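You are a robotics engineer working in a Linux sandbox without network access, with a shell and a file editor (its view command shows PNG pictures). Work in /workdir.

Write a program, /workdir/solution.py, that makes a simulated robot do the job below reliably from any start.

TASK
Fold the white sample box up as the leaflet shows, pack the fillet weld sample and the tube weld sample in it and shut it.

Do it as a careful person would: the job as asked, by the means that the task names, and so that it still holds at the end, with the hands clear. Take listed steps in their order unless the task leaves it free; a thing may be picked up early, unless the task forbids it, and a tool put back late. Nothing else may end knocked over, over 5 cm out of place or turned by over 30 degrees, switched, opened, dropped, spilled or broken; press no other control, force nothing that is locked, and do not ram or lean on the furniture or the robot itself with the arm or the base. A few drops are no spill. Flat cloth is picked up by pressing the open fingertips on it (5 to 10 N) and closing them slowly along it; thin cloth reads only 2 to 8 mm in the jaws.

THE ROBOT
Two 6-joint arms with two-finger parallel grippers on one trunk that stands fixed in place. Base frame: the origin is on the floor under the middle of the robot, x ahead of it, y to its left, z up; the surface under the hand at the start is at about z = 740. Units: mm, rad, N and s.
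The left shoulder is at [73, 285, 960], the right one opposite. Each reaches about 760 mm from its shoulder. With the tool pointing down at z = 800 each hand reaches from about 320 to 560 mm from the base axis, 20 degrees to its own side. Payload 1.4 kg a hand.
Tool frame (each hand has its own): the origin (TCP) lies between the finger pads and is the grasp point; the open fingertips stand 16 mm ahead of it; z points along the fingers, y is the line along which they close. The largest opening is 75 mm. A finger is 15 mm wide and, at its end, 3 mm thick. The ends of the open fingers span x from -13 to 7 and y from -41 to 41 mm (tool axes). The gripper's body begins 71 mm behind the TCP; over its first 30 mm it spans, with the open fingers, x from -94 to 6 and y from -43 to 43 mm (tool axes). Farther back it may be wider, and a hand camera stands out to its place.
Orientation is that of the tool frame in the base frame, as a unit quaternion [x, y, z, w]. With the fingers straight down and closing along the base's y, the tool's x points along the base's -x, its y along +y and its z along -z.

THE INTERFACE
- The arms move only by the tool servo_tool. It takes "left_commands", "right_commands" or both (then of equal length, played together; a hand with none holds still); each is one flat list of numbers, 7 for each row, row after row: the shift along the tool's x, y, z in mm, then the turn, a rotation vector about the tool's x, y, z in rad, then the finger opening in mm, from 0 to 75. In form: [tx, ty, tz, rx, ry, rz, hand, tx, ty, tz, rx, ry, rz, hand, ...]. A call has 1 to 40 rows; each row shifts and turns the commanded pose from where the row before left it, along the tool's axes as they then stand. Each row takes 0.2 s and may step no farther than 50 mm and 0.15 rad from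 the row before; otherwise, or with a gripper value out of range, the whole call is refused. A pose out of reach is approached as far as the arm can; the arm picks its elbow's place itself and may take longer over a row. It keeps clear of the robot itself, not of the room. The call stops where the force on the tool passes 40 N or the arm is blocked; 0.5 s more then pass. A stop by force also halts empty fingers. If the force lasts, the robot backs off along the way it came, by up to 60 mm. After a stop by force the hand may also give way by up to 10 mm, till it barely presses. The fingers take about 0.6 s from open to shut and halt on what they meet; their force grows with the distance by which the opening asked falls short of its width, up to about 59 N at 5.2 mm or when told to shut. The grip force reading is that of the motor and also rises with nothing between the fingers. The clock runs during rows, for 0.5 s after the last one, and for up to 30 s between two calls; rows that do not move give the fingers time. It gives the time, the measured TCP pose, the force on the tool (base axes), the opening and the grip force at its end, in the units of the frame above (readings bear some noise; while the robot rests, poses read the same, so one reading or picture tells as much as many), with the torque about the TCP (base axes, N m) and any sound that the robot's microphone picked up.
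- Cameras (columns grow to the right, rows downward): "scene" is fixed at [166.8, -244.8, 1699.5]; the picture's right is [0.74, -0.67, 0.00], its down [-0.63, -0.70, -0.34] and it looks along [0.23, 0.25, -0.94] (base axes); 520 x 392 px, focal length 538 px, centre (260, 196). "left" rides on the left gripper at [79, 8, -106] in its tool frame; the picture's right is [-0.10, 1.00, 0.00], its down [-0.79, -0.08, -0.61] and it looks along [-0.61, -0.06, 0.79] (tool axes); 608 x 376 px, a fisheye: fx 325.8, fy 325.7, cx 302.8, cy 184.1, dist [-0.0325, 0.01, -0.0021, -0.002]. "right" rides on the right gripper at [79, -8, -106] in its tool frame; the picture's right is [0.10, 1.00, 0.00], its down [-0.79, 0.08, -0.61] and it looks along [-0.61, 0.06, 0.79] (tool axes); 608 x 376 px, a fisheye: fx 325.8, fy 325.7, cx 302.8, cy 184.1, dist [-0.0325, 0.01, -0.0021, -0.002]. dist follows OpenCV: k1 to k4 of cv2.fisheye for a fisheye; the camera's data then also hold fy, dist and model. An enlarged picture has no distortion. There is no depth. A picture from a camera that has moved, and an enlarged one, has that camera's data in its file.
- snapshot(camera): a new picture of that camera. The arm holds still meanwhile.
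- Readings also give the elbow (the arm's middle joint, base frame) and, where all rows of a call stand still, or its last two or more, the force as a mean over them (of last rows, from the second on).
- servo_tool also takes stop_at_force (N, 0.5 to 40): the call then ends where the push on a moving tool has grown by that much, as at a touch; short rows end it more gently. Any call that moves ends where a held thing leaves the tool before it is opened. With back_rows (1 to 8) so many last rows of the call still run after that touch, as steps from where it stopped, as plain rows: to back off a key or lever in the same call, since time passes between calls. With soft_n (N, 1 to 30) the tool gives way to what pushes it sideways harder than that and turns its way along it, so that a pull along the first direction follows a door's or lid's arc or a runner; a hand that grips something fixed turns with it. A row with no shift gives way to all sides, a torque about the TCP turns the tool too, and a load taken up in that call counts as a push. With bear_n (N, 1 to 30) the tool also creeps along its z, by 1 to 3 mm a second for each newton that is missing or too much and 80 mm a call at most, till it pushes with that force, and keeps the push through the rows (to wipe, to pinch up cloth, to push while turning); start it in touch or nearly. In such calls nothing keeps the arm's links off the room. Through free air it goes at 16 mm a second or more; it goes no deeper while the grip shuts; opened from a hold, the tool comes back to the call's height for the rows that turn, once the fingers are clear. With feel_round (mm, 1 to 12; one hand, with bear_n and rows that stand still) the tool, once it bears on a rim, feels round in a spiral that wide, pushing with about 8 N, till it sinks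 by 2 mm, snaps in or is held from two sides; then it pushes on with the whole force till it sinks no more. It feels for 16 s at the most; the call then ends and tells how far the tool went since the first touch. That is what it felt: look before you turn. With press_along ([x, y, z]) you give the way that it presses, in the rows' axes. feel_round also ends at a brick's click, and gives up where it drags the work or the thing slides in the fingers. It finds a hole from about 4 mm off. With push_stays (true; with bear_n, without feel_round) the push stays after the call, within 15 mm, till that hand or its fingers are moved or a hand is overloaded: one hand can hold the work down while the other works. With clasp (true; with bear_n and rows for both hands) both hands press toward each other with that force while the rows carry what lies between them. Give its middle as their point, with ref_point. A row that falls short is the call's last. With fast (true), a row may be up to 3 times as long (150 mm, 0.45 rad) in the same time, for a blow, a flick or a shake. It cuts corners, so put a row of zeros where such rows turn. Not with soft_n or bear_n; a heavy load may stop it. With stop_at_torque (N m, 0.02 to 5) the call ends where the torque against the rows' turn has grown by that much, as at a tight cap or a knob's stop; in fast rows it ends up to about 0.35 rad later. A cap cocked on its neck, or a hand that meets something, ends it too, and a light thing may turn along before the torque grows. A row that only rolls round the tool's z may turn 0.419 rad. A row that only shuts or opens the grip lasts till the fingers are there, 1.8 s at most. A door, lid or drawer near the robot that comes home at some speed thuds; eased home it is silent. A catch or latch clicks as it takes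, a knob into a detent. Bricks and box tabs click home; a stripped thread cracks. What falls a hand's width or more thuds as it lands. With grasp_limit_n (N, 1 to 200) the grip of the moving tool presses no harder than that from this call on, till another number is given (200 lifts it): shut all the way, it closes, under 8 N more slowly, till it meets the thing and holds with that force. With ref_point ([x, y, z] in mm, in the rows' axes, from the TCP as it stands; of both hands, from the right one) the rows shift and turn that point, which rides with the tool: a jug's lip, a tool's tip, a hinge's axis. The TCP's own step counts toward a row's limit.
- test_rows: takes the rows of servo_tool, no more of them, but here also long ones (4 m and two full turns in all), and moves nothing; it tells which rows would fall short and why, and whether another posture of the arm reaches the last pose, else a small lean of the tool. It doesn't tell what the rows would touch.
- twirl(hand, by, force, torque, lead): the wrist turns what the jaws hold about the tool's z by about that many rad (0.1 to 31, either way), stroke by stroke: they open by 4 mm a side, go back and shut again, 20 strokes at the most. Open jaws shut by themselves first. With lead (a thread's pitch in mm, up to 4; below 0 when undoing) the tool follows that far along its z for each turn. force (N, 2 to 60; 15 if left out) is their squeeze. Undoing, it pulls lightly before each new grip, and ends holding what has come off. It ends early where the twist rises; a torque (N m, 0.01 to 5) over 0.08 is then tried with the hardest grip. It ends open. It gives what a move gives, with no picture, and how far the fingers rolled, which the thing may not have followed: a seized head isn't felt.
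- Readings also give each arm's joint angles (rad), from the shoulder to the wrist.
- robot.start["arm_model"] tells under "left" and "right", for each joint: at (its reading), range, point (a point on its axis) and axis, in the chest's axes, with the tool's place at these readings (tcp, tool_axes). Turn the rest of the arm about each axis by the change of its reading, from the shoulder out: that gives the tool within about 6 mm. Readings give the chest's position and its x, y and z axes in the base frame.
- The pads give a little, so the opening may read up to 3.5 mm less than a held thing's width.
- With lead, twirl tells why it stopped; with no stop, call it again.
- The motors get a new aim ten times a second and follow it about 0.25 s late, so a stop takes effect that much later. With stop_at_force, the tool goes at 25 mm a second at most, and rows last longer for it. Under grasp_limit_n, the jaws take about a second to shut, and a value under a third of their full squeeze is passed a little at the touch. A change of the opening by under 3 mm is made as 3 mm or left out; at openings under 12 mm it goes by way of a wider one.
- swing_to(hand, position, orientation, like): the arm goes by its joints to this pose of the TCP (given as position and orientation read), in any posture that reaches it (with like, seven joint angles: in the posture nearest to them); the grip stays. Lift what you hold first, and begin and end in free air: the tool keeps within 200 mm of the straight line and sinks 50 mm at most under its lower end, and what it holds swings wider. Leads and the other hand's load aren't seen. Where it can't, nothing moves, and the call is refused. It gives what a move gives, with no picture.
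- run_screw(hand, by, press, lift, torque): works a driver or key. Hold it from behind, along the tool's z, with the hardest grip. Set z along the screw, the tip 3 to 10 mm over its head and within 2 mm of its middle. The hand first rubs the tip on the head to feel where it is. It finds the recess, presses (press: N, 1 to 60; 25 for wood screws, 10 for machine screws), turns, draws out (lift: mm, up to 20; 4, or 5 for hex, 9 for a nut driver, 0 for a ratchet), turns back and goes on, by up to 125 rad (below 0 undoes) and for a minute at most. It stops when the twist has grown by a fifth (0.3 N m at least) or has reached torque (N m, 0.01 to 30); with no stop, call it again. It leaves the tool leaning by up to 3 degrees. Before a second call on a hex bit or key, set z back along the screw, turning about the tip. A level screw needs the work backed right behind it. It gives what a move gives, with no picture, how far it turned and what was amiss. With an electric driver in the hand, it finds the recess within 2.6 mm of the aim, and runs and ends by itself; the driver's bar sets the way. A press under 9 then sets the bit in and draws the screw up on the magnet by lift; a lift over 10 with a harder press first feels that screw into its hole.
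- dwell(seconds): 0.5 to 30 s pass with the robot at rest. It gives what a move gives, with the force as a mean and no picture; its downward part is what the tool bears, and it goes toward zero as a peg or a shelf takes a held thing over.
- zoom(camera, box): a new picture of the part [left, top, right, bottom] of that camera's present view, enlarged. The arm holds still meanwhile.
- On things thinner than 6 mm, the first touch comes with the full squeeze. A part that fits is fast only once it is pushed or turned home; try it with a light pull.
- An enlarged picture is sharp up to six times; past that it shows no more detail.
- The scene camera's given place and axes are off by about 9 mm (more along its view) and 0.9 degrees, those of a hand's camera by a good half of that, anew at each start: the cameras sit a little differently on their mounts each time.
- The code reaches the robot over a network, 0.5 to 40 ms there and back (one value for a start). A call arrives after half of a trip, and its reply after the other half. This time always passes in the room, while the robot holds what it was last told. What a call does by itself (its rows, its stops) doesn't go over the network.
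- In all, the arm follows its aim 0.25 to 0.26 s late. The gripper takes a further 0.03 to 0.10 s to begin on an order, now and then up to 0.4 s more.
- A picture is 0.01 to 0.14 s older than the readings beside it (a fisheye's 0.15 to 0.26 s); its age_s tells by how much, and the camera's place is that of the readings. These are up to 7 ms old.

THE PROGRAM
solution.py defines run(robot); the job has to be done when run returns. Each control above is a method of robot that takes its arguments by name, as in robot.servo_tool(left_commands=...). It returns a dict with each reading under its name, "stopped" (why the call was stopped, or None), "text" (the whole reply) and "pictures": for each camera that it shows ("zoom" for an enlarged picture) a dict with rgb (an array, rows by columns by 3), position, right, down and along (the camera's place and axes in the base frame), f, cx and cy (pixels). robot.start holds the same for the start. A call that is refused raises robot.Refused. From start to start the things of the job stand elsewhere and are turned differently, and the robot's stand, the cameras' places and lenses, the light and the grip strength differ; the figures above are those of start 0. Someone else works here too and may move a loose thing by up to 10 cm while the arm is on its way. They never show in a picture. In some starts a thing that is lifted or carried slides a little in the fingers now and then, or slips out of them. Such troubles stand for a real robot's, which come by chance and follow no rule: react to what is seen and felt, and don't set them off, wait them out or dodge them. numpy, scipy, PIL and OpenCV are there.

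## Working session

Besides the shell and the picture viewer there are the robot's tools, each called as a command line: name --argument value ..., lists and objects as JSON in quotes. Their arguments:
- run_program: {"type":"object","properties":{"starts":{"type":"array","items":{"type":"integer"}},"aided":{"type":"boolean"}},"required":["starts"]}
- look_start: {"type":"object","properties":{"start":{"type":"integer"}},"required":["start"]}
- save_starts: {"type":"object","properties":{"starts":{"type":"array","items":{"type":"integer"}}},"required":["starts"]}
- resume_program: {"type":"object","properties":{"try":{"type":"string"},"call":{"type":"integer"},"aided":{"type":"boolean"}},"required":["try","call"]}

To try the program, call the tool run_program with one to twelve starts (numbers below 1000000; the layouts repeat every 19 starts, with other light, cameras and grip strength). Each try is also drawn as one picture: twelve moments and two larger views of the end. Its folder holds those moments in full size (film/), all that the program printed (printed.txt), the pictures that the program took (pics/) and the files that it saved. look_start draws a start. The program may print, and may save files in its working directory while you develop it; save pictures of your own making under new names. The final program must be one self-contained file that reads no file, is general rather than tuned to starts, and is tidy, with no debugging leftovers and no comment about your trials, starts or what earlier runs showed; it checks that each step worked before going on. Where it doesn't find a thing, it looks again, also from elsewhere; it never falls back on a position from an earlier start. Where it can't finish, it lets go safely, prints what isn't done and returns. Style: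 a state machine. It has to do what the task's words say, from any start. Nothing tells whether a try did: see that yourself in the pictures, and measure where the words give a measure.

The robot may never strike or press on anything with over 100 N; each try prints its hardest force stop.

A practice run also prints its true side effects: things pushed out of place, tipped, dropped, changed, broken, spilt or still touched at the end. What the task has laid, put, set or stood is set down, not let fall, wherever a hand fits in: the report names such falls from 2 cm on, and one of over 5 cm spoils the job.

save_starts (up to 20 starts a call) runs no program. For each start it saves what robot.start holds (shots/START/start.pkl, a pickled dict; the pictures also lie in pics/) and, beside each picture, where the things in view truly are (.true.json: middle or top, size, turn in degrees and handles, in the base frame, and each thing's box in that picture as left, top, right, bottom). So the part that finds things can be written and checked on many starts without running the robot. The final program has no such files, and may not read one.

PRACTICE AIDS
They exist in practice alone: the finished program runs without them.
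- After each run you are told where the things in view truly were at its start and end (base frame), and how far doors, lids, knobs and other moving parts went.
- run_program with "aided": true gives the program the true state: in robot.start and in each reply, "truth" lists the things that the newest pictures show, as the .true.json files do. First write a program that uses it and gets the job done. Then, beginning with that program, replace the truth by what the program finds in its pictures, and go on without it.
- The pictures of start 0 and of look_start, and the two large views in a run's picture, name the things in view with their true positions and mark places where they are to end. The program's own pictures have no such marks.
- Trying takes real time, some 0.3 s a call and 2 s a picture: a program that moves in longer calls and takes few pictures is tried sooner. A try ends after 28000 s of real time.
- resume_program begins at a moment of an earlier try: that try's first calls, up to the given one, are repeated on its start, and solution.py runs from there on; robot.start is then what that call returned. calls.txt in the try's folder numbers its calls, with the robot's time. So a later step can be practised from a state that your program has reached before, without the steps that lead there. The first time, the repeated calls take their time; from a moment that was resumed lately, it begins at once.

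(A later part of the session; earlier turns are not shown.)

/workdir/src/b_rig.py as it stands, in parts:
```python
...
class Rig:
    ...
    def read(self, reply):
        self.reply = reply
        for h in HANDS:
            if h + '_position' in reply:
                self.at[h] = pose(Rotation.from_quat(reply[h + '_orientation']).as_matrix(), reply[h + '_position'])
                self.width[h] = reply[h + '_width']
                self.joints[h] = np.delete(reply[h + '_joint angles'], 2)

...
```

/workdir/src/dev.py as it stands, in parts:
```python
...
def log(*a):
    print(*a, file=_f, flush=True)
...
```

run_program --starts '[54,55,56,57,58,59,60,61]' --aided true

```text
start 54: the program ran to its end; ended at 1087 s after 601 calls; force stops 0; side effects: none; picture: runs/121_start54/film.png
truly, at the start (base frame, mm): white sample box middle [273.0, 34.0, 741.0], turned 1.0 degrees; fillet weld sample middle [423.0, -137.0, 749.0], turned 90.0 degrees; white sample box inside top [273.0, 35.0, 743.0], turned 1.0 degrees; tube weld sample middle [556.0, -212.0, 751.0], turned 86.0 degrees; white sample box right side middle [379.0, 35.0, 741.0], turned to -0.0 degrees (shut 90.0, open 0.0); white sample box back wall middle [271.0, 144.0, 741.0], turned to -0.0 degrees (shut 90.0, open 0.0); white sample box right back ear middle [377.0, 143.0, 741.0], turned to 0.0 degrees (shut 90.0, open 0.0); white sample box left side middle [168.0, 32.0, 741.0], turned to -0.0 degrees (shut 90.0, open 0.0); white sample box front wall middle [275.0, -77.0, 741.0], turned to -0.0 degrees (shut 90.0, open 0.0); white sample box right front ear middle [381.0, -72.0, 741.0], turned to -0.0 degrees (shut 90.0, open 0.0); white sample box left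 back ear middle [166.0, 139.0, 741.0], turned to 0.0 degrees (shut 90.0, open 0.0); white sample box inner wall middle [276.0, -142.0, 741.0], turned to -0.0 degrees (shut 90.0, open 0.0); white sample box lid middle [270.0, 250.0, 741.0], turned to 0.0 degrees (shut 90.0, open 0.0); white sample box right lid wing middle [364.0, 255.0, 741.0], turned to 0.0 degrees (shut 90.0, open 0.0); white sample box wall top middle [276.0, -110.0, 741.0], turned to -0.0 degrees (shut 90.0, open 0.0); white sample box left front ear middle [170.0, -76.0, 741.0], turned to -0.0 degrees (shut 90.0, open 0.0)
truly, at the end (base frame, mm): white sample box wall top middle [395.0, -242.0, 800.0], turned to 87.4 degrees (shut 90.0, open 0.0); white sample box front wall middle [395.0, -245.0, 771.0], turned to 89.5 degrees (shut 90.0, open 0.0); white sample box inner wall middle [395.0, -238.0, 771.0], turned to 91.9 degrees (shut 90.0, open 0.0); white sample box lid flap middle [395.0, -234.0, 769.0], turned to 85.4 degrees (shut 90.0, open 0.0); white sample box left side middle [318.0, -164.0, 771.0], turned to 89.9 degrees (shut 90.0, open 0.0); white sample box left lid wing middle [323.0, -159.0, 774.0], turned to 90.9 degrees (shut 90.0, open 0.0); white sample box lid middle [394.0, -156.0, 796.0], turned to 94.5 degrees (shut 90.0, open 0.0); white sample box right side middle [471.0, -163.0, 771.0], turned to 89.7 degrees (shut 90.0, open 0.0); white sample box left back ear middle [347.0, -85.0, 771.0], turned to 89.5 degrees (shut 90.0, open 0.0); white sample box back wall middle [394.0, -81.0, 771.0], turned to 88.0 degrees (shut 90.0, open 0.0); small ball finial middle [466.0, 620.0, 760.0], turned -90.0 degrees; small ball finial middle [466.0, 690.0, 760.0], turned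 -90.0 degrees
truly, parts that move: white sample box right side turns from 90 (shut) to 0 (open) degrees: -0 at the start, -0 to 149.5 on the way, 89.7 at the end; white sample box back wall turns from 90 (shut) to 0 (open) degrees: -0 at the start, -0.4 to 90.5 on the way, 88 at the end; white sample box right back ear turns from 90 (shut) to 0 (open) degrees: 0 at the start, -30.9 to 172 on the way, 89.7 at the end; white sample box left side turns from 90 (shut) to 0 (open) degrees: -0 at the start, -0 to 152.2 on the way, 89.9 at the end; white sample box front wall turns from 90 (shut) to 0 (open) degrees: -0 at the start, -0 to 90.5 on the way, 89.5 at the end; white sample box right front ear turns from 90 (shut) to 0 (open) degrees: -0 at the start, -38.6 to 172 on the way, 90.1 at the end; white sample box left back ear turns from 90 (shut) to 0 (open) degrees: 0 at the start, -39.2 to 172 on the way, 89.5 at the end; white sample box inner wall turns from 90 (shut) to 0 (open) degrees: -0 at the start, -0 to 112.2 on the way, 91.9 at the end

start 55: the program ran to its end; ended at 1087 s after 603 calls; force stops 0; side effects: none; picture: runs/121_start55/film.png
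truly, at the start (base frame, mm): white sample box middle [407.0, 29.0, 741.0], turned -34.0 degrees; fillet weld sample middle [578.0, -155.0, 749.0], turned 5.0 degrees; white sample box inside top [408.0, 31.0, 743.0], turned -34.0 degrees; tube weld sample middle [533.0, -257.0, 751.0], turned -30.0 degrees; white sample box left front ear middle [259.0, -1.0, 741.0], turned to -0.0 degrees (shut 90.0, open 0.0); white sample box left side middle [319.0, 88.0, 741.0], turned to -0.0 degrees (shut 90.0, open 0.0); white sample box right front ear middle [434.0, -119.0, 741.0], turned to -0.0 degrees (shut 90.0, open 0.0); white sample box inner wall middle [309.0, -116.0, 741.0], turned to -0.0 degrees (shut 90.0, open 0.0); white sample box wall top middle [327.0, -89.0, 741.0], turned to -0.0 degrees (shut 90.0, open 0.0); white sample box front wall middle [345.0, -63.0, 741.0], turned to -0.0 degrees (shut 90.0, open 0.0); white sample box left back ear middle [379.0, 178.0, 741.0], turned to 0.0 degrees (shut 90.0, open 0.0); white sample box back wall middle [469.0, 121.0, 741.0], turned to -0.0 degrees (shut 90.0, open 0.0); white sample box right side middle [495.0, -30.0, 741.0], turned to -0.0 degrees (shut 90.0, open 0.0); white sample box left lid wing middle [451.0, 264.0, 741.0], turned to 0.0 degrees (shut 90.0, open 0.0); white sample box right back ear middle [555.0, 60.0, 741.0], turned to 0.0 degrees (shut 90.0, open 0.0); white sample box lid middle [528.0, 209.0, 741.0], turned to 0.0 degrees (shut 90.0, open 0.0)
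truly, at the end (base frame, mm): white sample box wall top middle [393.0, -219.0, 800.0], turned to 82.6 degrees (shut 90.0, open 0.0); white sample box front wall middle [392.0, -222.0, 771.0], turned to 89.6 degrees (shut 90.0, open 0.0); white sample box inner wall middle [393.0, -215.0, 772.0], turned to 96.7 degrees (shut 90.0, open 0.0); white sample box lid flap middle [393.0, -210.0, 771.0], turned to 86.2 degrees (shut 90.0, open 0.0); white sample box left side middle [317.0, -139.0, 771.0], turned to 90.2 degrees (shut 90.0, open 0.0); white sample box left lid wing middle [322.0, -135.0, 775.0], turned to 89.5 degrees (shut 90.0, open 0.0); white sample box lid middle [394.0, -133.0, 797.0], turned to 93.7 degrees (shut 90.0, open 0.0); large ball finial middle [446.0, 520.0, 766.0], turned -90.0 degrees; white sample box right side middle [470.0, -141.0, 771.0], turned to 90.2 degrees (shut 90.0, open 0.0); white sample box back wall middle [395.0, -57.0, 771.0], turned to 87.9 degrees (shut 90.0, open 0.0); small ball finial middle [516.0, 520.0, 760.0], turned -90.0 degrees; large ball finial middle [446.0, 590.0, 766.0], turned -90.0 degrees; small ball finial middle [516.0, 590.0, 760.0], turned -90.0 degrees; small ball finial middle [581.0, 555.0, 760.0], turned -90.0 degrees
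truly, parts that move: white sample box left front ear turns from 90 (shut) to 0 (open) degrees: -0 at the start, -42.6 to 172 on the way, 89.6 at the end; white sample box left side turns from 90 (shut) to 0 (open) degrees: -0 at the start, -0 to 150.4 on the way, 90.2 at the end; white sample box right front ear turns from 90 (shut) to 0 (open) degrees: -0 at the start, -77.4 to 172 on the way, 89.6 at the end; white sample box inner wall turns from 90 (shut) to 0 (open) degrees: -0 at the start, -0 to 109.2 on the way, 96.7 at the end; white sample box wall top turns from 90 (shut) to 0 (open) degrees: -0 at the start, -0.2 to 97.3 on the way, 82.6 at the end; white sample box front wall turns from 90 (shut) to 0 (open) degrees: -0 at the start, -1.3 to 90.5 on the way, 89.6 at the end; white sample box left back ear turns from 90 (shut) to 0 (open) degrees: 0 at the start, -33.9 to 172 on the way, 89.5 at the end; white sample box back wall turns from 90 (shut) to 0 (open) degrees: -0 at the start, -0.3 to 90.5 on the way, 87.9 at the end

start 56: the program ran to its end; ended at 1183 s after 639 calls; force stops 0; side effects: none; picture: runs/121_start56/film.png
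truly, at the start (base frame, mm): white sample box middle [331.0, 35.0, 741.0], turned 31.0 degrees; fillet weld sample middle [466.0, -269.0, 749.0], turned -62.0 degrees; white sample box inside top [330.0, 37.0, 743.0], turned 31.0 degrees; tube weld sample middle [259.0, -338.0, 751.0], turned -129.0 degrees; white sample box left side middle [240.0, -19.0, 741.0], turned to -0.0 degrees (shut 90.0, open 0.0); white sample box left back ear middle [186.0, 74.0, 741.0], turned to 0.0 degrees (shut 90.0, open 0.0); white sample box back wall middle [275.0, 130.0, 741.0], turned to -0.0 degrees (shut 90.0, open 0.0); white sample box left front ear middle [295.0, -111.0, 741.0], turned to -0.0 degrees (shut 90.0, open 0.0); white sample box front wall middle [388.0, -60.0, 741.0], turned to -0.0 degrees (shut 90.0, open 0.0); white sample box right side middle [422.0, 89.0, 741.0], turned to -0.0 degrees (shut 90.0, open 0.0); white sample box wall top middle [404.0, -88.0, 741.0], turned to -0.0 degrees (shut 90.0, open 0.0); white sample box right back ear middle [367.0, 182.0, 741.0], turned to 0.0 degrees (shut 90.0, open 0.0); white sample box lid middle [221.0, 221.0, 741.0], turned to 0.0 degrees (shut 90.0, open 0.0); white sample box left lid wing middle [138.0, 176.0, 741.0], turned to 0.0 degrees (shut 90.0, open 0.0); white sample box inner wall middle [421.0, -115.0, 741.0], turned to -0.0 degrees (shut 90.0, open 0.0); white sample box right front ear middle [477.0, -4.0, 741.0], turned to -0.0 degrees (shut 90.0, open 0.0)
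truly, at the end (base frame, mm): white sample box wall top middle [411.0, -252.0, 800.0], turned to 82.7 degrees (shut 90.0, open 0.0); white sample box front wall middle [411.0, -256.0, 771.0], turned to 89.6 degrees (shut 90.0, open 0.0); white sample box inner wall middle [411.0, -249.0, 772.0], turned to 96.6 degrees (shut 90.0, open 0.0); white sample box lid flap middle [411.0, -244.0, 769.0], turned to 85.3 degrees (shut 90.0, open 0.0); white sample box left side middle [334.0, -175.0, 771.0], turned to 89.7 degrees (shut 90.0, open 0.0); white sample box left lid wing middle [338.0, -170.0, 774.0], turned to 89.4 degrees (shut 90.0, open 0.0); white sample box lid middle [410.0, -167.0, 796.0], turned to 94.5 degrees (shut 90.0, open 0.0); large ball finial middle [346.0, 520.0, 766.0], turned -90.0 degrees; small ball finial middle [416.0, 520.0, 760.0], turned -90.0 degrees; white sample box right side middle [486.0, -173.0, 771.0], turned to 91.0 degrees (shut 90.0, open 0.0); white sample box back wall middle [410.0, -91.0, 771.0], turned to 88.0 degrees (shut 90.0, open 0.0); large ball finial middle [346.0, 590.0, 766.0], turned -90.0 degrees; small ball finial middle [416.0, 590.0, 760.0], turned -90.0 degrees; small ball finial middle [481.0, 555.0, 760.0], turned -90.0 degrees
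truly, parts that move: white sample box left side turns from 90 (shut) to 0 (open) degrees: -0 at the start, -0 to 150.9 on the way, 89.7 at the end; white sample box left back ear turns from 90 (shut) to 0 (open) degrees: 0 at the start, -44.2 to 172 on the way, 89.5 at the end; white sample box back wall turns from 90 (shut) to 0 (open) degrees: -0 at the start, -1.9 to 90.5 on the way, 88 at the end; white sample box left front ear turns from 90 (shut) to 0 (open) degrees: -0 at the start, -35.9 to 172 on the way, 89.6 at the end; white sample box front wall turns from 90 (shut) to 0 (open) degrees: -0 at the start, -2 to 90.5 on the way, 89.6 at the end; white sample box right side turns from 90 (shut) to 0 (open) degrees: -0 at the start, -0 to 160.4 on the way, 91 at the end; white sample box wall top turns from 90 (shut) to 0 (open) degrees: -0 at the start, -0.3 to 98 on the way, 82.7 at the end; white sample box right back ear turns from 90 (shut) to 0 (open) degrees: 0 at the start, -75.8 to 172 on the way, 89.5 at the end

start 57: the program ran to its end; ended at 1147 s after 629 calls; force stops 1, the hardest at 40 N; side effects: none; picture: runs/121_start57/film.png
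truly, at the start (base frame, mm): white sample box middle [299.0, 5.0, 741.0], turned 30.0 degrees; fillet weld sample middle [330.0, -248.0, 749.0], turned 37.0 degrees; white sample box inside top [298.0, 6.0, 743.0], turned 30.0 degrees; tube weld sample middle [493.0, -227.0, 751.0], turned -8.0 degrees; white sample box right lid wing middle [272.0, 242.0, 741.0], turned to 0.0 degrees (shut 90.0, open 0.0); large ball finial middle [346.0, 570.0, 766.0], turned -90.0 degrees; white sample box left front ear middle [261.0, -141.0, 741.0], turned to -0.0 degrees (shut 90.0, open 0.0); white sample box lid flap middle [141.0, 280.0, 741.0], turned to 0.0 degrees (shut 90.0, open 0.0); small ball finial middle [416.0, 570.0, 760.0], turned -90.0 degrees; white sample box inner wall middle [386.0, -147.0, 741.0], turned to -0.0 degrees (shut 90.0, open 0.0); white sample box wall top middle [370.0, -120.0, 741.0], turned to -0.0 degrees (shut 90.0, open 0.0); white sample box front wall middle [354.0, -91.0, 741.0], turned to -0.0 degrees (shut 90.0, open 0.0); white sample box lid middle [191.0, 192.0, 741.0], turned to -0.0 degrees (shut 90.0, open 0.0); large ball finial middle [346.0, 640.0, 766.0], turned -90.0 degrees; white sample box right back ear middle [337.0, 150.0, 741.0], turned to 0.0 degrees (shut 90.0, open 0.0); small ball finial middle [416.0, 640.0, 760.0], turned -90.0 degrees
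truly, at the end (base frame, mm): white sample box middle [446.0, -81.0, 741.0], turned 15.0 degrees; tube weld sample middle [474.0, -71.0, 754.0], turned 105.0 degrees; white sample box wall top middle [466.0, -157.0, 800.0], turned to 82.8 degrees (shut 90.0, open 0.0); white sample box front wall middle [467.0, -160.0, 771.0], turned to 89.6 degrees (shut 90.0, open 0.0); large ball finial middle [346.0, 570.0, 766.0], turned -90.0 degrees; white sample box left side middle [372.0, -100.0, 771.0], turned to 91.0 degrees (shut 90.0, open 0.0); white sample box left lid wing middle [375.0, -95.0, 777.0], turned to 89.8 degrees (shut 90.0, open 0.0); white sample box inner wall middle [465.0, -153.0, 772.0], turned to 96.4 degrees (shut 90.0, open 0.0); white sample box lid flap middle [464.0, -149.0, 775.0], turned to 87.5 degrees (shut 90.0, open 0.0); small ball finial middle [416.0, 570.0, 760.0], turned -90.0 degrees; white sample box lid middle [444.0, -74.0, 799.0], turned to 92.3 degrees (shut 90.0, open 0.0); white sample box left back ear middle [381.0, -17.0, 770.0], turned to 89.6 degrees (shut 90.0, open 0.0); small ball finial middle [481.0, 605.0, 760.0], turned -90.0 degrees; white sample box right lid wing middle [515.0, -59.0, 777.0], turned to 89.2 degrees (shut 90.0, open 0.0); white sample box right side middle [520.0, -61.0, 771.0], turned to 89.4 degrees (shut 90.0, open 0.0); white sample box back wall middle [425.0, -1.0, 771.0], turned to 87.8 degrees (shut 90.0, open 0.0)
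truly, parts that move: white sample box right lid wing turns from 90 (shut) to 0 (open) degrees: 0 at the start, 0 to 172 on the way, 89.2 at the end; white sample box left front ear turns from 90 (shut) to 0 (open) degrees: -0 at the start, -36.8 to 172 on the way, 89.6 at the end; white sample box lid flap turns from 90 (shut) to 0 (open) degrees: 0 at the start, 0 to 145 on the way, 87.5 at the end; white sample box inner wall turns from 90 (shut) to 0 (open) degrees: -0 at the start, -0 to 107.9 on the way, 96.4 at the end; white sample box wall top turns from 90 (shut) to 0 (open) degrees: -0 at the start, -0.3 to 98.1 on the way, 82.8 at the end; white sample box front wall turns from 90 (shut) to 0 (open) degrees: -0 at the start, -1.5 to 90.6 on the way, 89.6 at the end; white sample box lid turns from 90 (shut) to 0 (open) degrees: -0 at the start, -0.1 to 92.4 on the way, 92.3 at the end; white sample box right back ear turns from 90 (shut) to 0 (open) degrees: 0 at the start, -74.6 to 172 on the way, 89.6 at the end

start 58: the program ran to its end; ended at 1030 s after 615 calls; force stops 0; side effects: none; picture: runs/121_start58/film.png
truly, at the start (base frame, mm): white sample box middle [375.0, 14.0, 741.0], turned 35.0 degrees; fillet weld sample middle [452.0, -250.0, 749.0], turned 143.0 degrees; white sample box inside top [374.0, 16.0, 743.0], turned 35.0 degrees; tube weld sample middle [317.0, -239.0, 751.0], turned -115.0 degrees; white sample box left back ear middle [227.0, 41.0, 741.0], turned to 0.0 degrees (shut 90.0, open 0.0); white sample box back wall middle [311.0, 105.0, 741.0], turned to -0.0 degrees (shut 90.0, open 0.0); white sample box left side middle [289.0, -47.0, 741.0], turned to -0.0 degrees (shut 90.0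, open 0.0); white sample box left front ear middle [351.0, -134.0, 741.0], turned to -0.0 degrees (shut 90.0, open 0.0); white sample box left lid wing middle [171.0, 139.0, 741.0], turned to 0.0 degrees (shut 90.0, open 0.0); white sample box lid middle [249.0, 191.0, 741.0], turned to 0.0 degrees (shut 90.0, open 0.0); white sample box right back ear middle [398.0, 163.0, 741.0], turned to 0.0 degrees (shut 90.0, open 0.0); white sample box right side middle [461.0, 76.0, 741.0], turned to -0.0 degrees (shut 90.0, open 0.0); white sample box inner wall middle [476.0, -128.0, 741.0], turned to -0.0 degrees (shut 90.0, open 0.0); white sample box wall top middle [458.0, -102.0, 741.0], turned to -0.0 degrees (shut 90.0, open 0.0); white sample box front wall middle [439.0, -76.0, 741.0], turned to -0.0 degrees (shut 90.0, open 0.0); white sample box right lid wing middle [324.0, 248.0, 741.0], turned to 0.0 degrees (shut 90.0, open 0.0)
truly, at the end (base frame, mm): white sample box wall top middle [457.0, -262.0, 800.0], turned to 85.0 degrees (shut 90.0, open 0.0); white sample box left side middle [374.0, -191.0, 771.0], turned to 90.2 degrees (shut 90.0, open 0.0); white sample box left lid wing middle [378.0, -186.0, 774.0], turned to 89.4 degrees (shut 90.0, open 0.0); white sample box front wall middle [458.0, -265.0, 771.0], turned to 89.5 degrees (shut 90.0, open 0.0); white sample box inner wall middle [457.0, -258.0, 771.0], turned to 94.3 degrees (shut 90.0, open 0.0); white sample box lid flap middle [457.0, -254.0, 770.0], turned to 85.7 degrees (shut 90.0, open 0.0); white sample box lid middle [449.0, -177.0, 797.0], turned to 94.1 degrees (shut 90.0, open 0.0); white sample box left back ear middle [396.0, -110.0, 770.0], turned to 89.5 degrees (shut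 90.0, open 0.0); white sample box back wall middle [442.0, -102.0, 771.0], turned to 87.9 degrees (shut 90.0, open 0.0); white sample box right side middle [526.0, -177.0, 771.0], turned to 90.1 degrees (shut 90.0, open 0.0); small ball finial middle [416.0, 570.0, 760.0], turned -90.0 degrees; small ball finial middle [481.0, 605.0, 760.0], turned -90.0 degrees
truly, parts that move: white sample box left back ear turns from 90 (shut) to 0 (open) degrees: 0 at the start, -51.2 to 172 on the way, 89.5 at the end; white sample box back wall turns from 90 (shut) to 0 (open) degrees: -0 at the start, -1.4 to 90.5 on the way, 87.9 at the end; white sample box left side turns from 90 (shut) to 0 (open) degrees: -0 at the start, -0 to 152.8 on the way, 90.2 at the end; white sample box left front ear turns from 90 (shut) to 0 (open) degrees: -0 at the start, -42.3 to 172 on the way, 90.7 at the end; white sample box left lid wing turns from 90 (shut) to 0 (open) degrees: 0 at the start, 0 to 172 on the way, 89.4 at the end; white sample box lid turns from 90 (shut) to 0 (open) degrees: 0 at the start, -0.5 to 94.2 on the way, 94.1 at the end; white sample box right back ear turns from 90 (shut) to 0 (open) degrees: 0 at the start, -76.4 to 172 on the way, 89.5 at the end; white sample box right side turns from 90 (shut) to 0 (open) degrees: -0 at the start, -0 to 160.6 on the way, 90.1 at the end

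start 59: the program ran to its end; ended at 1302 s after 689 calls; force stops 0; side effects: none; picture: runs/121_start59/film.png
truly, at the start (base frame, mm): white sample box middle [417.0, 39.0, 741.0], turned 0.0 degrees; fillet weld sample middle [645.0, -259.0, 749.0], turned -50.0 degrees; white sample box inside top [417.0, 41.0, 743.0], turned 0.0 degrees; tube weld sample middle [253.0, -176.0, 751.0], turned 91.0 degrees; large ball finial middle [396.0, 520.0, 766.0], turned -90.0 degrees; small ball finial middle [466.0, 520.0, 760.0], turned -90.0 degrees; large ball finial middle [396.0, 590.0, 766.0], turned -90.0 degrees; white sample box lid flap middle [418.0, 356.0, 741.0], turned to 0.0 degrees (shut 90.0, open 0.0); small ball finial middle [466.0, 590.0, 760.0], turned -90.0 degrees; small ball finial middle [531.0, 555.0, 760.0], turned -90.0 degrees; white sample box left front ear middle [311.0, -68.0, 741.0], turned to -0.0 degrees (shut 90.0, open 0.0); white sample box inner wall middle [416.0, -136.0, 741.0], turned to -0.0 degrees (shut 90.0, open 0.0); white sample box wall top middle [416.0, -104.0, 741.0], turned to -0.0 degrees (shut 90.0, open 0.0); white sample box left lid wing middle [323.0, 259.0, 741.0], turned to 0.0 degrees (shut 90.0, open 0.0); white sample box front wall middle [416.0, -71.0, 741.0], turned to -0.0 degrees (shut 90.0, open 0.0); white sample box lid middle [418.0, 256.0, 741.0], turned to 0.0 degrees (shut 90.0, open 0.0)
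truly, at the end (base frame, mm): white sample box middle [403.0, -174.0, 741.0], turned 0.0 degrees; white sample box wall top middle [404.0, -252.0, 800.0], turned to 84.8 degrees (shut 90.0, open 0.0); white sample box front wall middle [404.0, -255.0, 771.0], turned to 89.5 degrees (shut 90.0, open 0.0); white sample box inner wall middle [404.0, -248.0, 771.0], turned to 94.5 degrees (shut 90.0, open 0.0); white sample box lid flap middle [404.0, -244.0, 771.0], turned to 86.6 degrees (shut 90.0, open 0.0); white sample box left side middle [327.0, -174.0, 771.0], turned to 89.7 degrees (shut 90.0, open 0.0); white sample box left lid wing middle [331.0, -170.0, 775.0], turned to 89.3 degrees (shut 90.0, open 0.0); white sample box lid middle [403.0, -167.0, 798.0], turned to 93.3 degrees (shut 90.0, open 0.0); large ball finial middle [396.0, 520.0, 766.0], turned -90.0 degrees; white sample box right side middle [480.0, -173.0, 771.0], turned to 89.7 degrees (shut 90.0, open 0.0); small ball finial middle [466.0, 520.0, 760.0], turned -90.0 degrees; white sample box back wall middle [403.0, -91.0, 771.0], turned to 88.1 degrees (shut 90.0, open 0.0); large ball finial middle [396.0, 590.0, 766.0], turned -90.0 degrees; small ball finial middle [466.0, 590.0, 760.0], turned -90.0 degrees; small ball finial middle [531.0, 555.0, 760.0], turned -90.0 degrees
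truly, parts that move: white sample box lid flap turns from 90 (shut) to 0 (open) degrees: 0 at the start, 0 to 143.5 on the way, 86.6 at the end; white sample box left front ear turns from 90 (shut) to 0 (open) degrees: -0 at the start, -76 to 172 on the way, 89.6 at the end; white sample box inner wall turns from 90 (shut) to 0 (open) degrees: -0 at the start, -0 to 107 on the way, 94.5 at the end; white sample box wall top turns from 90 (shut) to 0 (open) degrees: -0 at the start, -0.2 to 97.6 on the way, 84.8 at the end; white sample box left lid wing turns from 90 (shut) to 0 (open) degrees: 0 at the start, 0 to 172 on the way, 89.3 at the end; white sample box front wall turns from 90 (shut) to 0 (open) degrees: -0 at the start, -0.6 to 90.6 on the way, 89.5 at the end; white sample box lid turns from 90 (shut) to 0 (open) degrees: 0 at the start, 0 to 93.4 on the way, 93.3 at the end; white sample box left back ear turns from 90 (shut) to 0 (open) degrees: 0 at the start, -75.9 to 172 on the way, 91.7 at the end

start 60: the program ran to its end; ended at 1171 s after 665 calls; force stops 0; side effects: none; picture: runs/121_start60/film.png
truly, at the start (base frame, mm): white sample box middle [408.0, 188.0, 741.0], turned 11.0 degrees; fillet weld sample middle [671.0, 42.0, 749.0], turned 39.0 degrees; white sample box inside top [408.0, 190.0, 743.0], turned 11.0 degrees; tube weld sample middle [470.0, -90.0, 751.0], turned 3.0 degrees; white sample box lid flap middle [348.0, 500.0, 741.0], turned to 0.0 degrees (shut 90.0, open 0.0); white sample box left lid wing middle [274.0, 386.0, 741.0], turned to 0.0 degrees (shut 90.0, open 0.0); white sample box left front ear middle [325.0, 63.0, 741.0], turned to -0.0 degrees (shut 90.0, open 0.0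); white sample box inner wall middle [441.0, 16.0, 741.0], turned to -0.0 degrees (shut 90.0, open 0.0); white sample box lid middle [367.0, 401.0, 741.0], turned to 0.0 degrees (shut 90.0, open 0.0); white sample box wall top middle [435.0, 48.0, 741.0], turned to -0.0 degrees (shut 90.0, open 0.0); white sample box front wall middle [429.0, 80.0, 741.0], turned to -0.0 degrees (shut 90.0, open 0.0); white sample box left back ear middle [284.0, 274.0, 741.0], turned to 0.0 degrees (shut 90.0, open 0.0); white sample box right lid wing middle [459.0, 422.0, 741.0], turned to 0.0 degrees (shut 90.0, open 0.0); large ball finial middle [446.0, 670.0, 766.0], turned -90.0 degrees; white sample box back wall middle [387.0, 297.0, 741.0], turned to -0.0 degrees (shut 90.0, open 0.0); white sample box left side middle [304.0, 168.0, 741.0], turned to -0.0 degrees (shut 90.0, open 0.0)
truly, at the end (base frame, mm): white sample box middle [408.0, -138.0, 741.0], turned 2.0 degrees; fillet weld sample middle [421.0, -167.0, 752.0], turned 2.0 degrees; white sample box inside top [408.0, -136.0, 743.0], turned 2.0 degrees; tube weld sample middle [403.0, -103.0, 754.0], turned -178.0 degrees; white sample box wall top middle [411.0, -216.0, 800.0], turned to 83.1 degrees (shut 90.0, open 0.0); white sample box front wall middle [411.0, -220.0, 771.0], turned to 89.6 degrees (shut 90.0, open 0.0); white sample box inner wall middle [410.0, -213.0, 772.0], turned to 96.2 degrees (shut 90.0, open 0.0); white sample box lid flap middle [410.0, -208.0, 769.0], turned to 85.3 degrees (shut 90.0, open 0.0); white sample box left side middle [332.0, -141.0, 771.0], turned to 91.2 degrees (shut 90.0, open 0.0); white sample box left lid wing middle [335.0, -136.0, 774.0], turned to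 89.5 degrees (shut 90.0, open 0.0); white sample box lid middle [408.0, -131.0, 796.0], turned to 94.5 degrees (shut 90.0, open 0.0); white sample box right lid wing middle [479.0, -131.0, 774.0], turned to 90.4 degrees (shut 90.0, open 0.0); white sample box right side middle [484.0, -135.0, 771.0], turned to 91.3 degrees (shut 90.0, open 0.0); white sample box left back ear middle [359.0, -61.0, 770.0], turned to 90.1 degrees (shut 90.0, open 0.0); white sample box back wall middle [405.0, -55.0, 771.0], turned to 88.0 degrees (shut 90.0, open 0.0); white sample box right back ear middle [451.0, -58.0, 770.0], turned to 90.3 degrees (shut 90.0, open 0.0)
truly, parts that move: white sample box lid flap turns from 90 (shut) to 0 (open) degrees: 0 at the start, 0 to 140.1 on the way, 85.3 at the end; white sample box left lid wing turns from 90 (shut) to 0 (open) degrees: 0 at the start, 0 to 172 on the way, 89.5 at the end; white sample box left front ear turns from 90 (shut) to 0 (open) degrees: -0 at the start, -76 to 172 on the way, 89.6 at the end; white sample box inner wall turns from 90 (shut) to 0 (open) degrees: -0 at the start, -0 to 113.9 on the way, 96.2 at the end; white sample box lid turns from 90 (shut) to 0 (open) degrees: 0 at the start, -0.4 to 94.5 on the way, 94.5 at the end; white sample box wall top turns from 90 (shut) to 0 (open) degrees: -0 at the start, -0.1 to 98.1 on the way, 83.1 at the end; white sample box front wall turns from 90 (shut) to 0 (open) degrees: -0 at the start, -0.3 to 90.5 on the way, 89.6 at the end; white sample box left back ear turns from 90 (shut) to 0 (open) degrees: 0 at the start, -75.9 to 172 on the way, 90.1 at the end

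start 61: the program ran to its end; ended at 1079 s after 618 calls; force stops 0; side effects: none; picture: runs/121_start61/film.png
truly, at the start (base frame, mm): white sample box middle [310.0, 110.0, 741.0], turned -33.0 degrees; fillet weld sample middle [454.0, -66.0, 749.0], turned -171.0 degrees; white sample box inside top [311.0, 112.0, 743.0], turned -33.0 degrees; tube weld sample middle [575.0, -176.0, 751.0], turned -52.0 degrees; white sample box right front ear middle [341.0, -37.0, 741.0], turned to -0.0 degrees (shut 90.0, open 0.0); white sample box inner wall middle [215.0, -37.0, 741.0], turned to -0.0 degrees (shut 90.0, open 0.0); white sample box wall top middle [233.0, -10.0, 741.0], turned to -0.0 degrees (shut 90.0, open 0.0); white sample box front wall middle [250.0, 17.0, 741.0], turned to -0.0 degrees (shut 90.0, open 0.0); white sample box back wall middle [369.0, 203.0, 741.0], turned to -0.0 degrees (shut 90.0, open 0.0); white sample box left side middle [221.0, 167.0, 741.0], turned to -0.0 degrees (shut 90.0, open 0.0); white sample box right side middle [399.0, 53.0, 741.0], turned to -0.0 degrees (shut 90.0, open 0.0); white sample box left back ear middle [279.0, 258.0, 741.0], turned to 0.0 degrees (shut 90.0, open 0.0); white sample box right back ear middle [457.0, 144.0, 741.0], turned to 0.0 degrees (shut 90.0, open 0.0); white sample box left front ear middle [163.0, 76.0, 741.0], turned to -0.0 degrees (shut 90.0, open 0.0); white sample box lid middle [426.0, 292.0, 741.0], turned to 0.0 degrees (shut 90.0, open 0.0); white sample box left lid wing middle [349.0, 346.0, 741.0], turned to 0.0 degrees (shut 90.0, open 0.0)
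truly, at the end (base frame, mm): white sample box middle [383.0, -156.0, 741.0], turned 2.0 degrees; white sample box wall top middle [385.0, -235.0, 800.0], turned to 84.1 degrees (shut 90.0, open 0.0); white sample box front wall middle [385.0, -238.0, 771.0], turned to 89.5 degrees (shut 90.0, open 0.0); white sample box lid flap middle [385.0, -226.0, 776.0], turned to 88.5 degrees (shut 90.0, open 0.0); white sample box inner wall middle [385.0, -231.0, 772.0], turned to 95.1 degrees (shut 90.0, open 0.0); white sample box left lid wing middle [311.0, -155.0, 778.0], turned to 89.8 degrees (shut 90.0, open 0.0); white sample box left side middle [307.0, -158.0, 771.0], turned to 90.6 degrees (shut 90.0, open 0.0); white sample box lid middle [383.0, -149.0, 800.0], turned to 91.4 degrees (shut 90.0, open 0.0); white sample box right side middle [460.0, -154.0, 771.0], turned to 89.2 degrees (shut 90.0, open 0.0); white sample box left back ear middle [334.0, -81.0, 770.0], turned to 94.1 degrees (shut 90.0, open 0.0); white sample box back wall middle [381.0, -74.0, 771.0], turned to 88.2 degrees (shut 90.0, open 0.0); small ball finial middle [466.0, 670.0, 760.0], turned -90.0 degrees
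truly, parts that move: white sample box right front ear turns from 90 (shut) to 0 (open) degrees: -0 at the start, -43.1 to 172 on the way, 89.6 at the end; white sample box inner wall turns from 90 (shut) to 0 (open) degrees: -0 at the start, -0 to 114.5 on the way, 95.1 at the end; white sample box wall top turns from 90 (shut) to 0 (open) degrees: -0 at the start, -0.2 to 98.2 on the way, 84.1 at the end; white sample box front wall turns from 90 (shut) to 0 (open) degrees: -0 at the start, -0 to 90.5 on the way, 89.5 at the end; white sample box back wall turns from 90 (shut) to 0 (open) degrees: -0 at the start, -0.2 to 90.5 on the way, 88.2 at the end; white sample box left side turns from 90 (shut) to 0 (open) degrees: -0 at the start, -0 to 150.1 on the way, 90.6 at the end; white sample box right side turns from 90 (shut) to 0 (open) degrees: -0 at the start, -0 to 150.6 on the way, 89.2 at the end; white sample box left back ear turns from 90 (shut) to 0 (open) degrees: 0 at the start, -32 to 172 on the way, 94.1 at the end
```

```bash
cd /workdir && cat > t65.py <<'EOF'
import glob, re, collections, sys
base = {'survey':1,'fold_side':2,'turn_ear':4,'squash_ear':4,'fold':4,'roll_front':1,'pack':2,'raise_lid':1,'shut_lid':1,'check_lid':1,'nudge':2}
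for r in sys.argv[1:]:
  for f in sorted(glob.glob('/workdir/runs/%s_start*/log.txt' % r)):
    t = open(f).read()
    c = collections.Counter(m for m in re.findall(r'(?m)^STATE \d+ \S+ \S+ (\S+)', t))
    print(f.split('/')[3], {k: c[k] - base[k] for k in base if c[k] != base[k]}, 'TR', t.count('TROUBLE'), 'SH', t.count('SHUNT'), 'SLIP', t.count('SLIP'), re.findall(r'END (\S+ \S+ \S+)', t))
    for l in t.split('\n'):
        if 'TROUBLE' in l or '!! call' in l and 'heard' not in l and 'left the tool' not in l: print('     ', l[:170])
EOF
python3 t65.py 121; python3 t63.py 121
```

```text
121_start54 {} TR 0 SH 5 SLIP 0 ['t1087 cpu165 None']
         !! call 363 servo_tool None :: right hand out of reach, approached as far as the arm can: row 1 (row 1: the arm can't take that pose from this posture; short by 0.0 mm
121_start55 {'raise_lid': 1} TR 0 SH 5 SLIP 0 ['t1087 cpu154 None']
121_start56 {'fold_side': 1} TR 0 SH 7 SLIP 0 ['t1183 cpu228 None']
121_start57 {'fold_side': 1, 'pack': 1} TR 0 SH 9 SLIP 0 ['t1146 cpu195 None']
         !! call 400 servo_tool stopped in row 2 (right hand): the force on the tool passed its limit at 40 N (the readings are from after the stop); the commanded pose is now 
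121_start58 {'fold_side': 1, 'shut_lid': 1, 'nudge': -1} TR 0 SH 3 SLIP 0 ['t1030 cpu92 None']
121_start59 {'fold_side': 2, 'pack': 2} TR 0 SH 6 SLIP 0 ['t1301 cpu260 None']
121_start60 {'fold_side': 2} TR 0 SH 8 SLIP 0 ['t1171 cpu173 None']
121_start61 {'pack': 2} TR 0 SH 6 SLIP 0 ['t1079 cpu129 None']
*55 518 raise_lid l z[ 0 -6 -8] x[-10 0 0] hold [ 0 -78] z[ 0 5 -8] |  [0 0 2] L=3 | rise 0 [0 0 2]  top [-1 -6 -1] L=1 =>  
*56 35 side+ z[ -2 0 -10] x[ 2 10 0] hold [-35 0] z[ 0 5 -8] |  [-1 0 0] S+=10 31,0 | rise 5 [-3 -1 4] S+=88  top [-4 3 0] 1 S+=160  => S+=85   
*57 35 side+ z[ -2 0 -10] x[ 2 10 0] hold [ -5 -30] z[ 3 5 -8] |  =>  
*58 35 side+ z[ -2 0 -10] x[ 2 10 0] hold [-35 0] z[ 3 5 -8] |  [ 0 0 -1] S+=10 35,0 | rise 5 [-2 -1 3] S+=87 36,0  top [-5 3 0] 1 S+=160  => S+=85   
*59 35 side+ z[ -2 0 -10] x[ -2 -10 0] hold [-35 0] z[ 3 0 -10] |  =>  
*59 123 side- l z[ 2 0 -10] x[-2 10 0] hold [ 5 -60] z[-3 5 -8] |  [ 0 0 -1] S-=11 0,0 | rise 5 [-5 -2 2] S-=81  top [ 0 -1 1] 1 S-=160  => S-=85   
*60 35 side+ z[ -2 0 -10] x[ 2 10 0] hold [-35 -60] z[ 3 0 -10] |  [0 0 2] S+=13 8,0 | rise 5 [-2 1 5] S+=87 8,0  top [-5 3 1] 1 S+=160  => S+=85   
*60 96 side- l z[ 2 0 -10] x[ 2 -10 0] hold [ 35 -60] z[ -3 2 -10] |  [ 0 1 -1] S-=10 | rise 5 [2 1 3] S-=87 -45,0  top [3 4 1] 1 S-=160  => S-=85   
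{'side+': [13, 5], 'side-': [10, 2], 'front': [8, 0], 'wing+': [8, 0], 'wing-': [8, 0], 'flap': [8, 0], 'raise_lid': [9, 1]}
```

```bash
cd /workdir && echo "== 58 shut"; awk '/^STATE/{f=($0 ~ /shut_lid|check/)} f' runs/121_start58/log.txt | sed 's/  */ /g' | cut -c1-150; echo "== 57/59 side"; for s in 57 59; do awk '/^STATE/{f=($2==35)} f' runs/121_start$s/log.txt | cut -c1-170; done; echo "== packs"; for s in 57 59 61; do echo "-- $s"; awk '/^STATE/{f=($0 ~ /pack/)} f' runs/121_start$s/log.txt | sed 's/  */ /g' | cut -c1-120; done
```

```text
== 58 shut
STATE 525 t874 cpu83 shut_lid
 look 528 l 0.71/215 err [-3 12 1] 
 job 529 l z[ 0 -7 -7] x[-10 0 0] hold [ 0 -78] z[ 0 5 -8] 
 . l tip [ -1.3 6.8 130.3] w 0 miss [ 1 1 -3] felt [ 0 -1 -2] | B=90 L=44
 . r tip [ 2.8 -115.9 94.2] w 0 miss [-3 1 0] felt [0 0 0] | fe+=90 F=90
 . l tip [ -1.6 -6.3 106.7] w 0 miss [2 0 1] felt [ 0 -1 -1] | L=61
 . r tip [ 0.8 -67.6 81.7] w 0 miss [-1 -1 7] felt [0 2 2] | L=58 fl=112 box=448,-179,741,7,0
 & l tip [ -0.8 -8.8 107.6] w 0 miss [ 1 -1 -6] felt [ 1 -2 -3] | L=60 fl=118 box=448,-180,741,7,0
 & r tip [ 1. -64.3 76.9] w 0 miss [-1 -4 2] felt [0 2 1] | 
 & l tip [ -0.8 -12.4 100.8] w 0 miss [ 1 -1 -7] felt [ 0 -2 -3] | L=64 fl=120
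 & r tip [ 0.8 -65.2 65.5] w 0 miss [-1 -5 5] felt [0 1 2] | 
 & l tip [ -0.1 -17.7 98.1] w 0 miss [ 0 1 -16] felt [ 1 -3 -5] | L=66 box=449,-184,741,6,0
 & r tip [ 0.7 -70.2 62.6] w 0 miss [-1 -6 6] felt [0 1 3] | 
 . l tip [ -1.3 -6.6 102.7] w 0 miss [1 0 5] felt [ 0 -1 -2] | be-=90 B=85 L=69 fl=113
 . r tip [ 2.2 -114.8 92.1] w 0 miss [-2 0 2] felt [0 0 0] | be+=89 L=67 fl=72
 . l tip [ -1.8 -6.2 103.3] w 0 miss [2 0 4] felt [ 0 -1 -2] | 
 . l tip [ -1.3 -6.1 106.2] w 0 miss [1 0 2] felt [ 0 -1 -1] | B=88 L=63
 . r tip [ 1.1 -61.2 84.4] w 0 miss [-1 -7 5] felt [0 1 3] | B=90 L=56 fl=124 box=449,-185,741,6,0
 & l tip [ -3.6 -9.1 107.2] w 0 miss [ 3 -1 -6] felt [ 1 -2 -3] | L=59 fl=127
 & r tip [ 1.2 -59.8 78.4] w 0 miss [-1 -8 1] felt [0 1 2] | 
 & l tip [ -3.6 -13.3 100.6] w 0 miss [ 3 0 -7] felt [ 1 -2 -3] | L=63 fl=130
 & r tip [ 1.1 -61.2 68.3] w 0 miss [-1 -9 2] felt [0 1 2] | 
 & l tip [ -2.7 -17.1 95.4] w 0 miss [ 2 0 -14] felt [ 1 -2 -4] | L=66 box=450,-186,741,6,0
 & r tip [ 0.6 -66.8 64.7] w 0 miss [-1 -9 4] felt [0 1 2] | 
 . l tip [ -3.4 -5.8 100.1] w 0 miss [3 0 8] felt [ 0 0 -2] | B=85 L=69 fl=122
 . r tip [ 3.2 -115.4 91.2] w 0 miss [-3 0 3] felt [0 0 0] | L=68 fl=73
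 . l tip [ -3.4 -5.2 101. ] w 0 miss [ 3 -1 7] felt [ 0 -1 -2] | 
 . l tip [ -0.9 -6.8 107.6] w 0 miss [1 0 0] felt [ 1 -1 0] | B=88 L=62
 . r tip [ 1.7 -58.8 84.8] w 0 miss [-2 -9 4] felt [0 2 2] | B=90 L=55 fl=128 box=450,-187,741,6,0
 & l tip [ -4. -9.6 108.2] w 0 miss [ 4 0 -7] felt [ 1 -2 -3] | L=58 fl=132 box=450,-188,741,6,0
 & r tip [ 1.5 -55.7 79.7] w 0 miss [ -2 -12 0] felt [0 1 1] | 
 & l tip [ -4. -14.1 101.5] w 0 miss [ 4 1 -8] felt [ 1 -2 -3] | L=62 fl=136
 & r tip [ 1.7 -57.1 69.5] w 0 miss [ -2 -13 1] felt [-1 1 2] | 
 & l tip [ -3. -18. 93.6] w 0 miss [ 3 1 -12] felt [ 1 -2 -4] | L=67 fl=142 box=451,-188,741,6,0
 & r tip [ -0.2 -60.2 68. ] w 0 miss [ 0 -16 1] felt [-1 0 3] | 
 . l tip [ -3.3 -4.9 100.4] w 0 miss [ 3 -1 7] felt [ 0 0 -2] | B=85 L=68 fl=130
 . r tip [ 2.7 -115.2 92.5] w 0 miss [-3 0 2] felt [0 0 0] | B=86 L=67 fl=80
 . r tip [ 2.4 -121.4 118.8] w 0 miss [-2 -1 1] felt [ 0 -1 0] | 
 . l tip [ 0. 120.3 184.8] w 0 miss [ 0 4 -2] felt [0 0 1] | B=49 L=39
 look 563 s FAIL err [-7 23 2] be++4 be-+3 fl-8 B? L? 
 look 564 l 0.63/77 err [-3 14 1] be-+3 B-3 L+4 fl-8 
 = | est B=46 L=43
STATE 564 t945 cpu87 shut_lid
 look 567 r 0.94/103 err [-3 7 0] be++4 be-+3 B-3 L+3 fl-8 
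 look 572 l FAIL err [-3 7 0] be++4 be-+3 B-3 L+3 fl-8 
 look 575 l 0.68/217 err [-1 6 0] be++4 be-+3 fl-8 
 job 578 l z[ 2 -7 -7] x[-10 -2 -2] hold [-25 -78] z[ 0 5 -8] 
 . l tip [ -1.1 4.4 141. ] w 0 miss [ 1 3 -13] felt [ 1 -3 -4] | S+=90 be+=110 be-=92 F=90 B=82 L=55 w+=90
 . r tip [ -21.2 -115.3 93.6] w 0 miss [-4 0 0] felt [0 0 0] | be+=107 F=90 B=84
 . l tip [ -2.4 -5.2 103.1] w 0 miss [ 2 -1 5] felt [ 0 0 -1] | be+=93 B=88 L=68
 . l tip [ 0.3 -8.6 107.7] w 0 miss [0 2 0] felt [0 1 1] | B=90 L=64
 . r tip [-25.4 -61.2 89.7] w 0 miss [ 0 -7 -1] felt [0 1 1] | B=86 L=68 fl=111
 & l tip [ -0.2 -9.9 102.4] w 0 miss [ 0 0 -1] felt [ 0 -1 -2] | be+=90 be-=90 L=72 fl=112
 & r tip [-24.7 -60.8 80.3] w 0 miss [ 0 -7 -1] felt [0 1 1] | 
 & l tip [ -0.4 -12.9 93.5] w 0 miss [0 0 0] felt [ 0 -1 -2] | L=76 fl=116
 & r tip [-26.1 -62.1 70.9] w 0 miss [ 1 -8 -1] felt [0 1 1] | 
 & l tip [ -0.5 -13. 77.3] w 0 miss [ 0 -3 4] felt [ 0 0 -1] | L=85 fl=97 box=450,-184,741,5,0
 & r tip [-24.3 -68.8 70.3] w 0 miss [-1 -7 -1] felt [0 1 0] | 
 . r tip [ -21.5 -115.1 93.2] w 0 miss [-3 0 1] felt [0 0 0] | fl=93
 . r tip [ -22.2 -121.3 118.3] w 0 miss [-3 -1 2] felt [ 0 -1 0] | 
 . l tip [ -2.6 -13.2 60.6] w 0 miss [ 2 -7 15] felt [ 0 0 -2] | B=88 L=94 fl=86
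 . l tip [ 5.9 -32.1 85.4] w 0 miss [ -5 10 -10] felt [-1 1 2] | 
 . l tip [ -2.9 -19.6 67.9] w 0 miss [ 3 -1 7] felt [0 1 0] | 
 . l tip [ 4.1 -29.8 74. ] w 0 miss [ -4 3 -12] felt [0 0 0] | 
 . l tip [ -0.8 -24.6 57.8] w 0 miss [ 1 -2 5] felt [ 0 0 -3] | 
 . l tip [ -0.2 -24.6 59.3] w 0 miss [ 0 -2 3] felt [ 0 -1 -1] | 
 . l tip [ 2.2 -25. 119.4] w 0 miss [-2 -1 3] felt [ 0 0 -1] | 
 look 601 s FAIL err [0 2 1] be++4 be-+4 B? L? 
 look 602 l 0.95/76 err [ 0 10 0] be-+4 L-7 B? 
 look 605 l 0.81/234 err [-2 6 0] be++4 be-+4 L-6 
 = | est B=90 L=88 w+=88 w-=88 fl=88
STATE 605 t1018 cpu91 check_lid
 look 608 r 0.89/156 err [0 9 0] be-+4 B+3 L-7 
 look 611 r 0.65/174 err [0 8 0] be-+4 B+3 L-7 
END t1030 cpu92 None S+=90 S-=90 be-=90 F=90 T=85 I=94 B=88 L=94 w-=89 fl=86
== 57/59 side
STATE 35 t29 cpu3 fold_side side+
  look 38 r 0.91/138 err [-4 -2  0] 
  look 43 l 0.79/140 err [-4 -3  0] 
 job 44 l z[ -2   0 -10] x[ 2 10  0] hold [ -5 -30] z[ 3  5 -8] 
   touch 6.0 off [ 8 -3  1]
   crept [-9 -1  4]
  look 59 l 0.94/118 err [-2 -2  1] 
  = box=299,6,741,30,0 | est 
STATE 35 t30 cpu4 fold_side side+
 DRAG [367.   98.9  -0.3]
  look 38 l 0.89/173 err [-5  0  0] 
  look 44 l 0.91/168 err [-7  3  0] 
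  -> box=384,81,742,-3,0
  look 49 r 0.90/299 err [-6  3  0] 
  look 54 l 0.86/147 err [-5  0 -1] 
 job 55 l z[ -2   0 -10] x[ -2 -10   0] hold [-35   0] z[  3   0 -10] 
   touch 4.5 off [9 1 1]
   crept [0 0 2]
  look 69 l 0.84/117 err [-2  0  0] S+? 
  look 72 l 0.87/194 err [-3  0 -1] 
  look   spot  fil/fil [-7  3] -1 | loose 2
  = box=384,81,741,-3,0 | est 
== packs
-- 57
STATE 385 t714 cpu113 pack
 look 393 r 0.73/110 err [-1 -7 0] T+3 I-3 
 look spot fil/fil [3 1] 0 | loose 2
 !! call 400 servo_tool stopped in row 2 (right hand): the force on the tool passed its limit at 40 N (the readings are 
 !! call 404 servo_tool stopped in row 5 (right hand): the held thing left the tool; the commanded pose is now the measu
 look 406 r 0.73/130 err [-1 -7 0] T+3 I-3 
 look spot fil/fil [ 2 -1] 0 | loose 2
STATE 406 t748 cpu116 pack
 look 409 r 0.59/111 err [-1 -7 0] T+3 I-3 
 look spot fil/fil [3 0] 0 | loose 2
 look 420 r 0.94/119 err [-2 -6 0] T+3 I-3 
 look 423 r 0.95/116 err [-2 -6 0] T+3 I-3 
 look spot fil/fil [-1 -4] 1 | loose 1
 look 426 r 0.78/208 err [-1 -6 0] T+3 I-3 
 look spot fil/fil [-1 -1] 1 | loose 1
 look 429 r 0.92/248 err [-1 -5 0] T+3 I-3 
 look spot tub/tub [0 0] -1 fil/fil [-1 -4] -1 | loose 1
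STATE 429 t779 cpu122 pack
 look 432 r FAIL err [-1 -5 0] T+3 I-3 
 look spot tub/tub [2 0] 0 | loose 1
 look 443 r 0.90/90 err [-1 -5 0] T+3 I-3 
 look 446 r 0.95/86 err [ 0 -5 0] T+3 I-3 
 look spot fil/fil [-1 -3] 1 tub/tub [-2 -2] 1 | loose 0
-- 59
STATE 435 t875 cpu197 pack
 look 443 r FAIL err [-9 6 2] be-+3 
 look spot fil/fil [ 1 -3] -1 | loose 2
 look 454 r 0.91/233 err [-4 1 0] be-+3 
 look 457 r 0.91/202 err [-4 1 0] be-+3 
 look spot fil/fil [1 0] -1 | loose 1
 look 460 r 0.92/148 err [-3 1 0] be-+3 
 look spot tub/tub [-3 3] -1 fil/fil [-2 0] -1 | loose 1
STATE 460 t913 cpu200 pack
 look 463 r FAIL err [-3 1 0] be-+3 
 look spot tub/tub [-6 2] -1 | loose 1
 look 472 r FAIL err [-3 1 0] be-+3 
 look 475 r 0.74/158 err [ -4 -16 -1] be-+3 
 look spot tub/tub [-4 2] -0 | loose 1
 look 478 r 0.68/151 err [ -5 -15 -1] be-+3 
 look 481 r 0.66/167 err [ -5 -15 0] be-+3 
 look spot fil/tub [ 25 -12] -2 | loose 1
STATE 481 t942 cpu204 pack
 look 484 r FAIL err [ -5 -15 0] be-+3 
 look spot tub/tub [-4 -1] -0 | loose 1
STATE 484 t947 cpu205 pack
 look 487 r FAIL err [ -5 -15 0] be-+3 
 look spot tub/tub [-4 2] 1 | loose 1
 look 496 r 0.91/209 err [-2 2 0] be-+3 
 look 499 r 0.93/208 err [-2 2 0] be-+3 
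 look spot fil/fil [0 1] 0 tub/tub [-1 3] 0 | loose 0
 look 502 r 0.94/183 err [-2 1 0] be-+3 
 look spot tub/tub [-2 1] -1 fil/fil [-2 0] -1 | loose 0
-- 61
STATE 369 t651 cpu64 pack
 look 377 r FAIL err [1 8 2] 
 look spot tub/tub [12 9] -0 | loose 2
STATE 377 t666 cpu66 pack
 look 382 l 0.69/75 err [1 2 1] 
 look spot fil/fil [6 7] 0 tub/tub [7 9] 1 | loose 2
 look 393 l 0.93/161 err [3 4 1] 
 look 396 l 0.97/159 err [3 4 1] 
 look spot tub/tub [ 6 10] 2 | loose 1
 look 399 l 0.93/151 err [3 4 1] 
 look 402 l 0.95/192 err [2 5 1] 
 look spot tub/tub [ 1 17] 1 fil/fil [4 4] -1 | loose 1
 look 405 l 0.86/264 err [3 5 1] 
 look spot tub/tub [8 8] 2 fil/fil [5 5] 0 | loose 1
STATE 405 t706 cpu71 pack
 SHUNT [350. 35. 0.]
 look 408 l 0.80/215 err [3 5 1] 
 look 413 l 0.78/212 err [5 4 1] 
 -> fe+=90 fe-=90 F=90 T=84 I=95 box=347,33,742,-2,0
STATE 413 t724 cpu73 pack
 look 418 r FAIL err [5 4 1] 
 look spot tub/tub [12 10] 1 | loose 1
 look 429 r 0.91/214 err [5 5 1] 
 look 432 r 0.96/205 err [5 5 1] 
 look spot fil/fil [8 5] 0 tub/tub [8 5] 1 | loose 0
```

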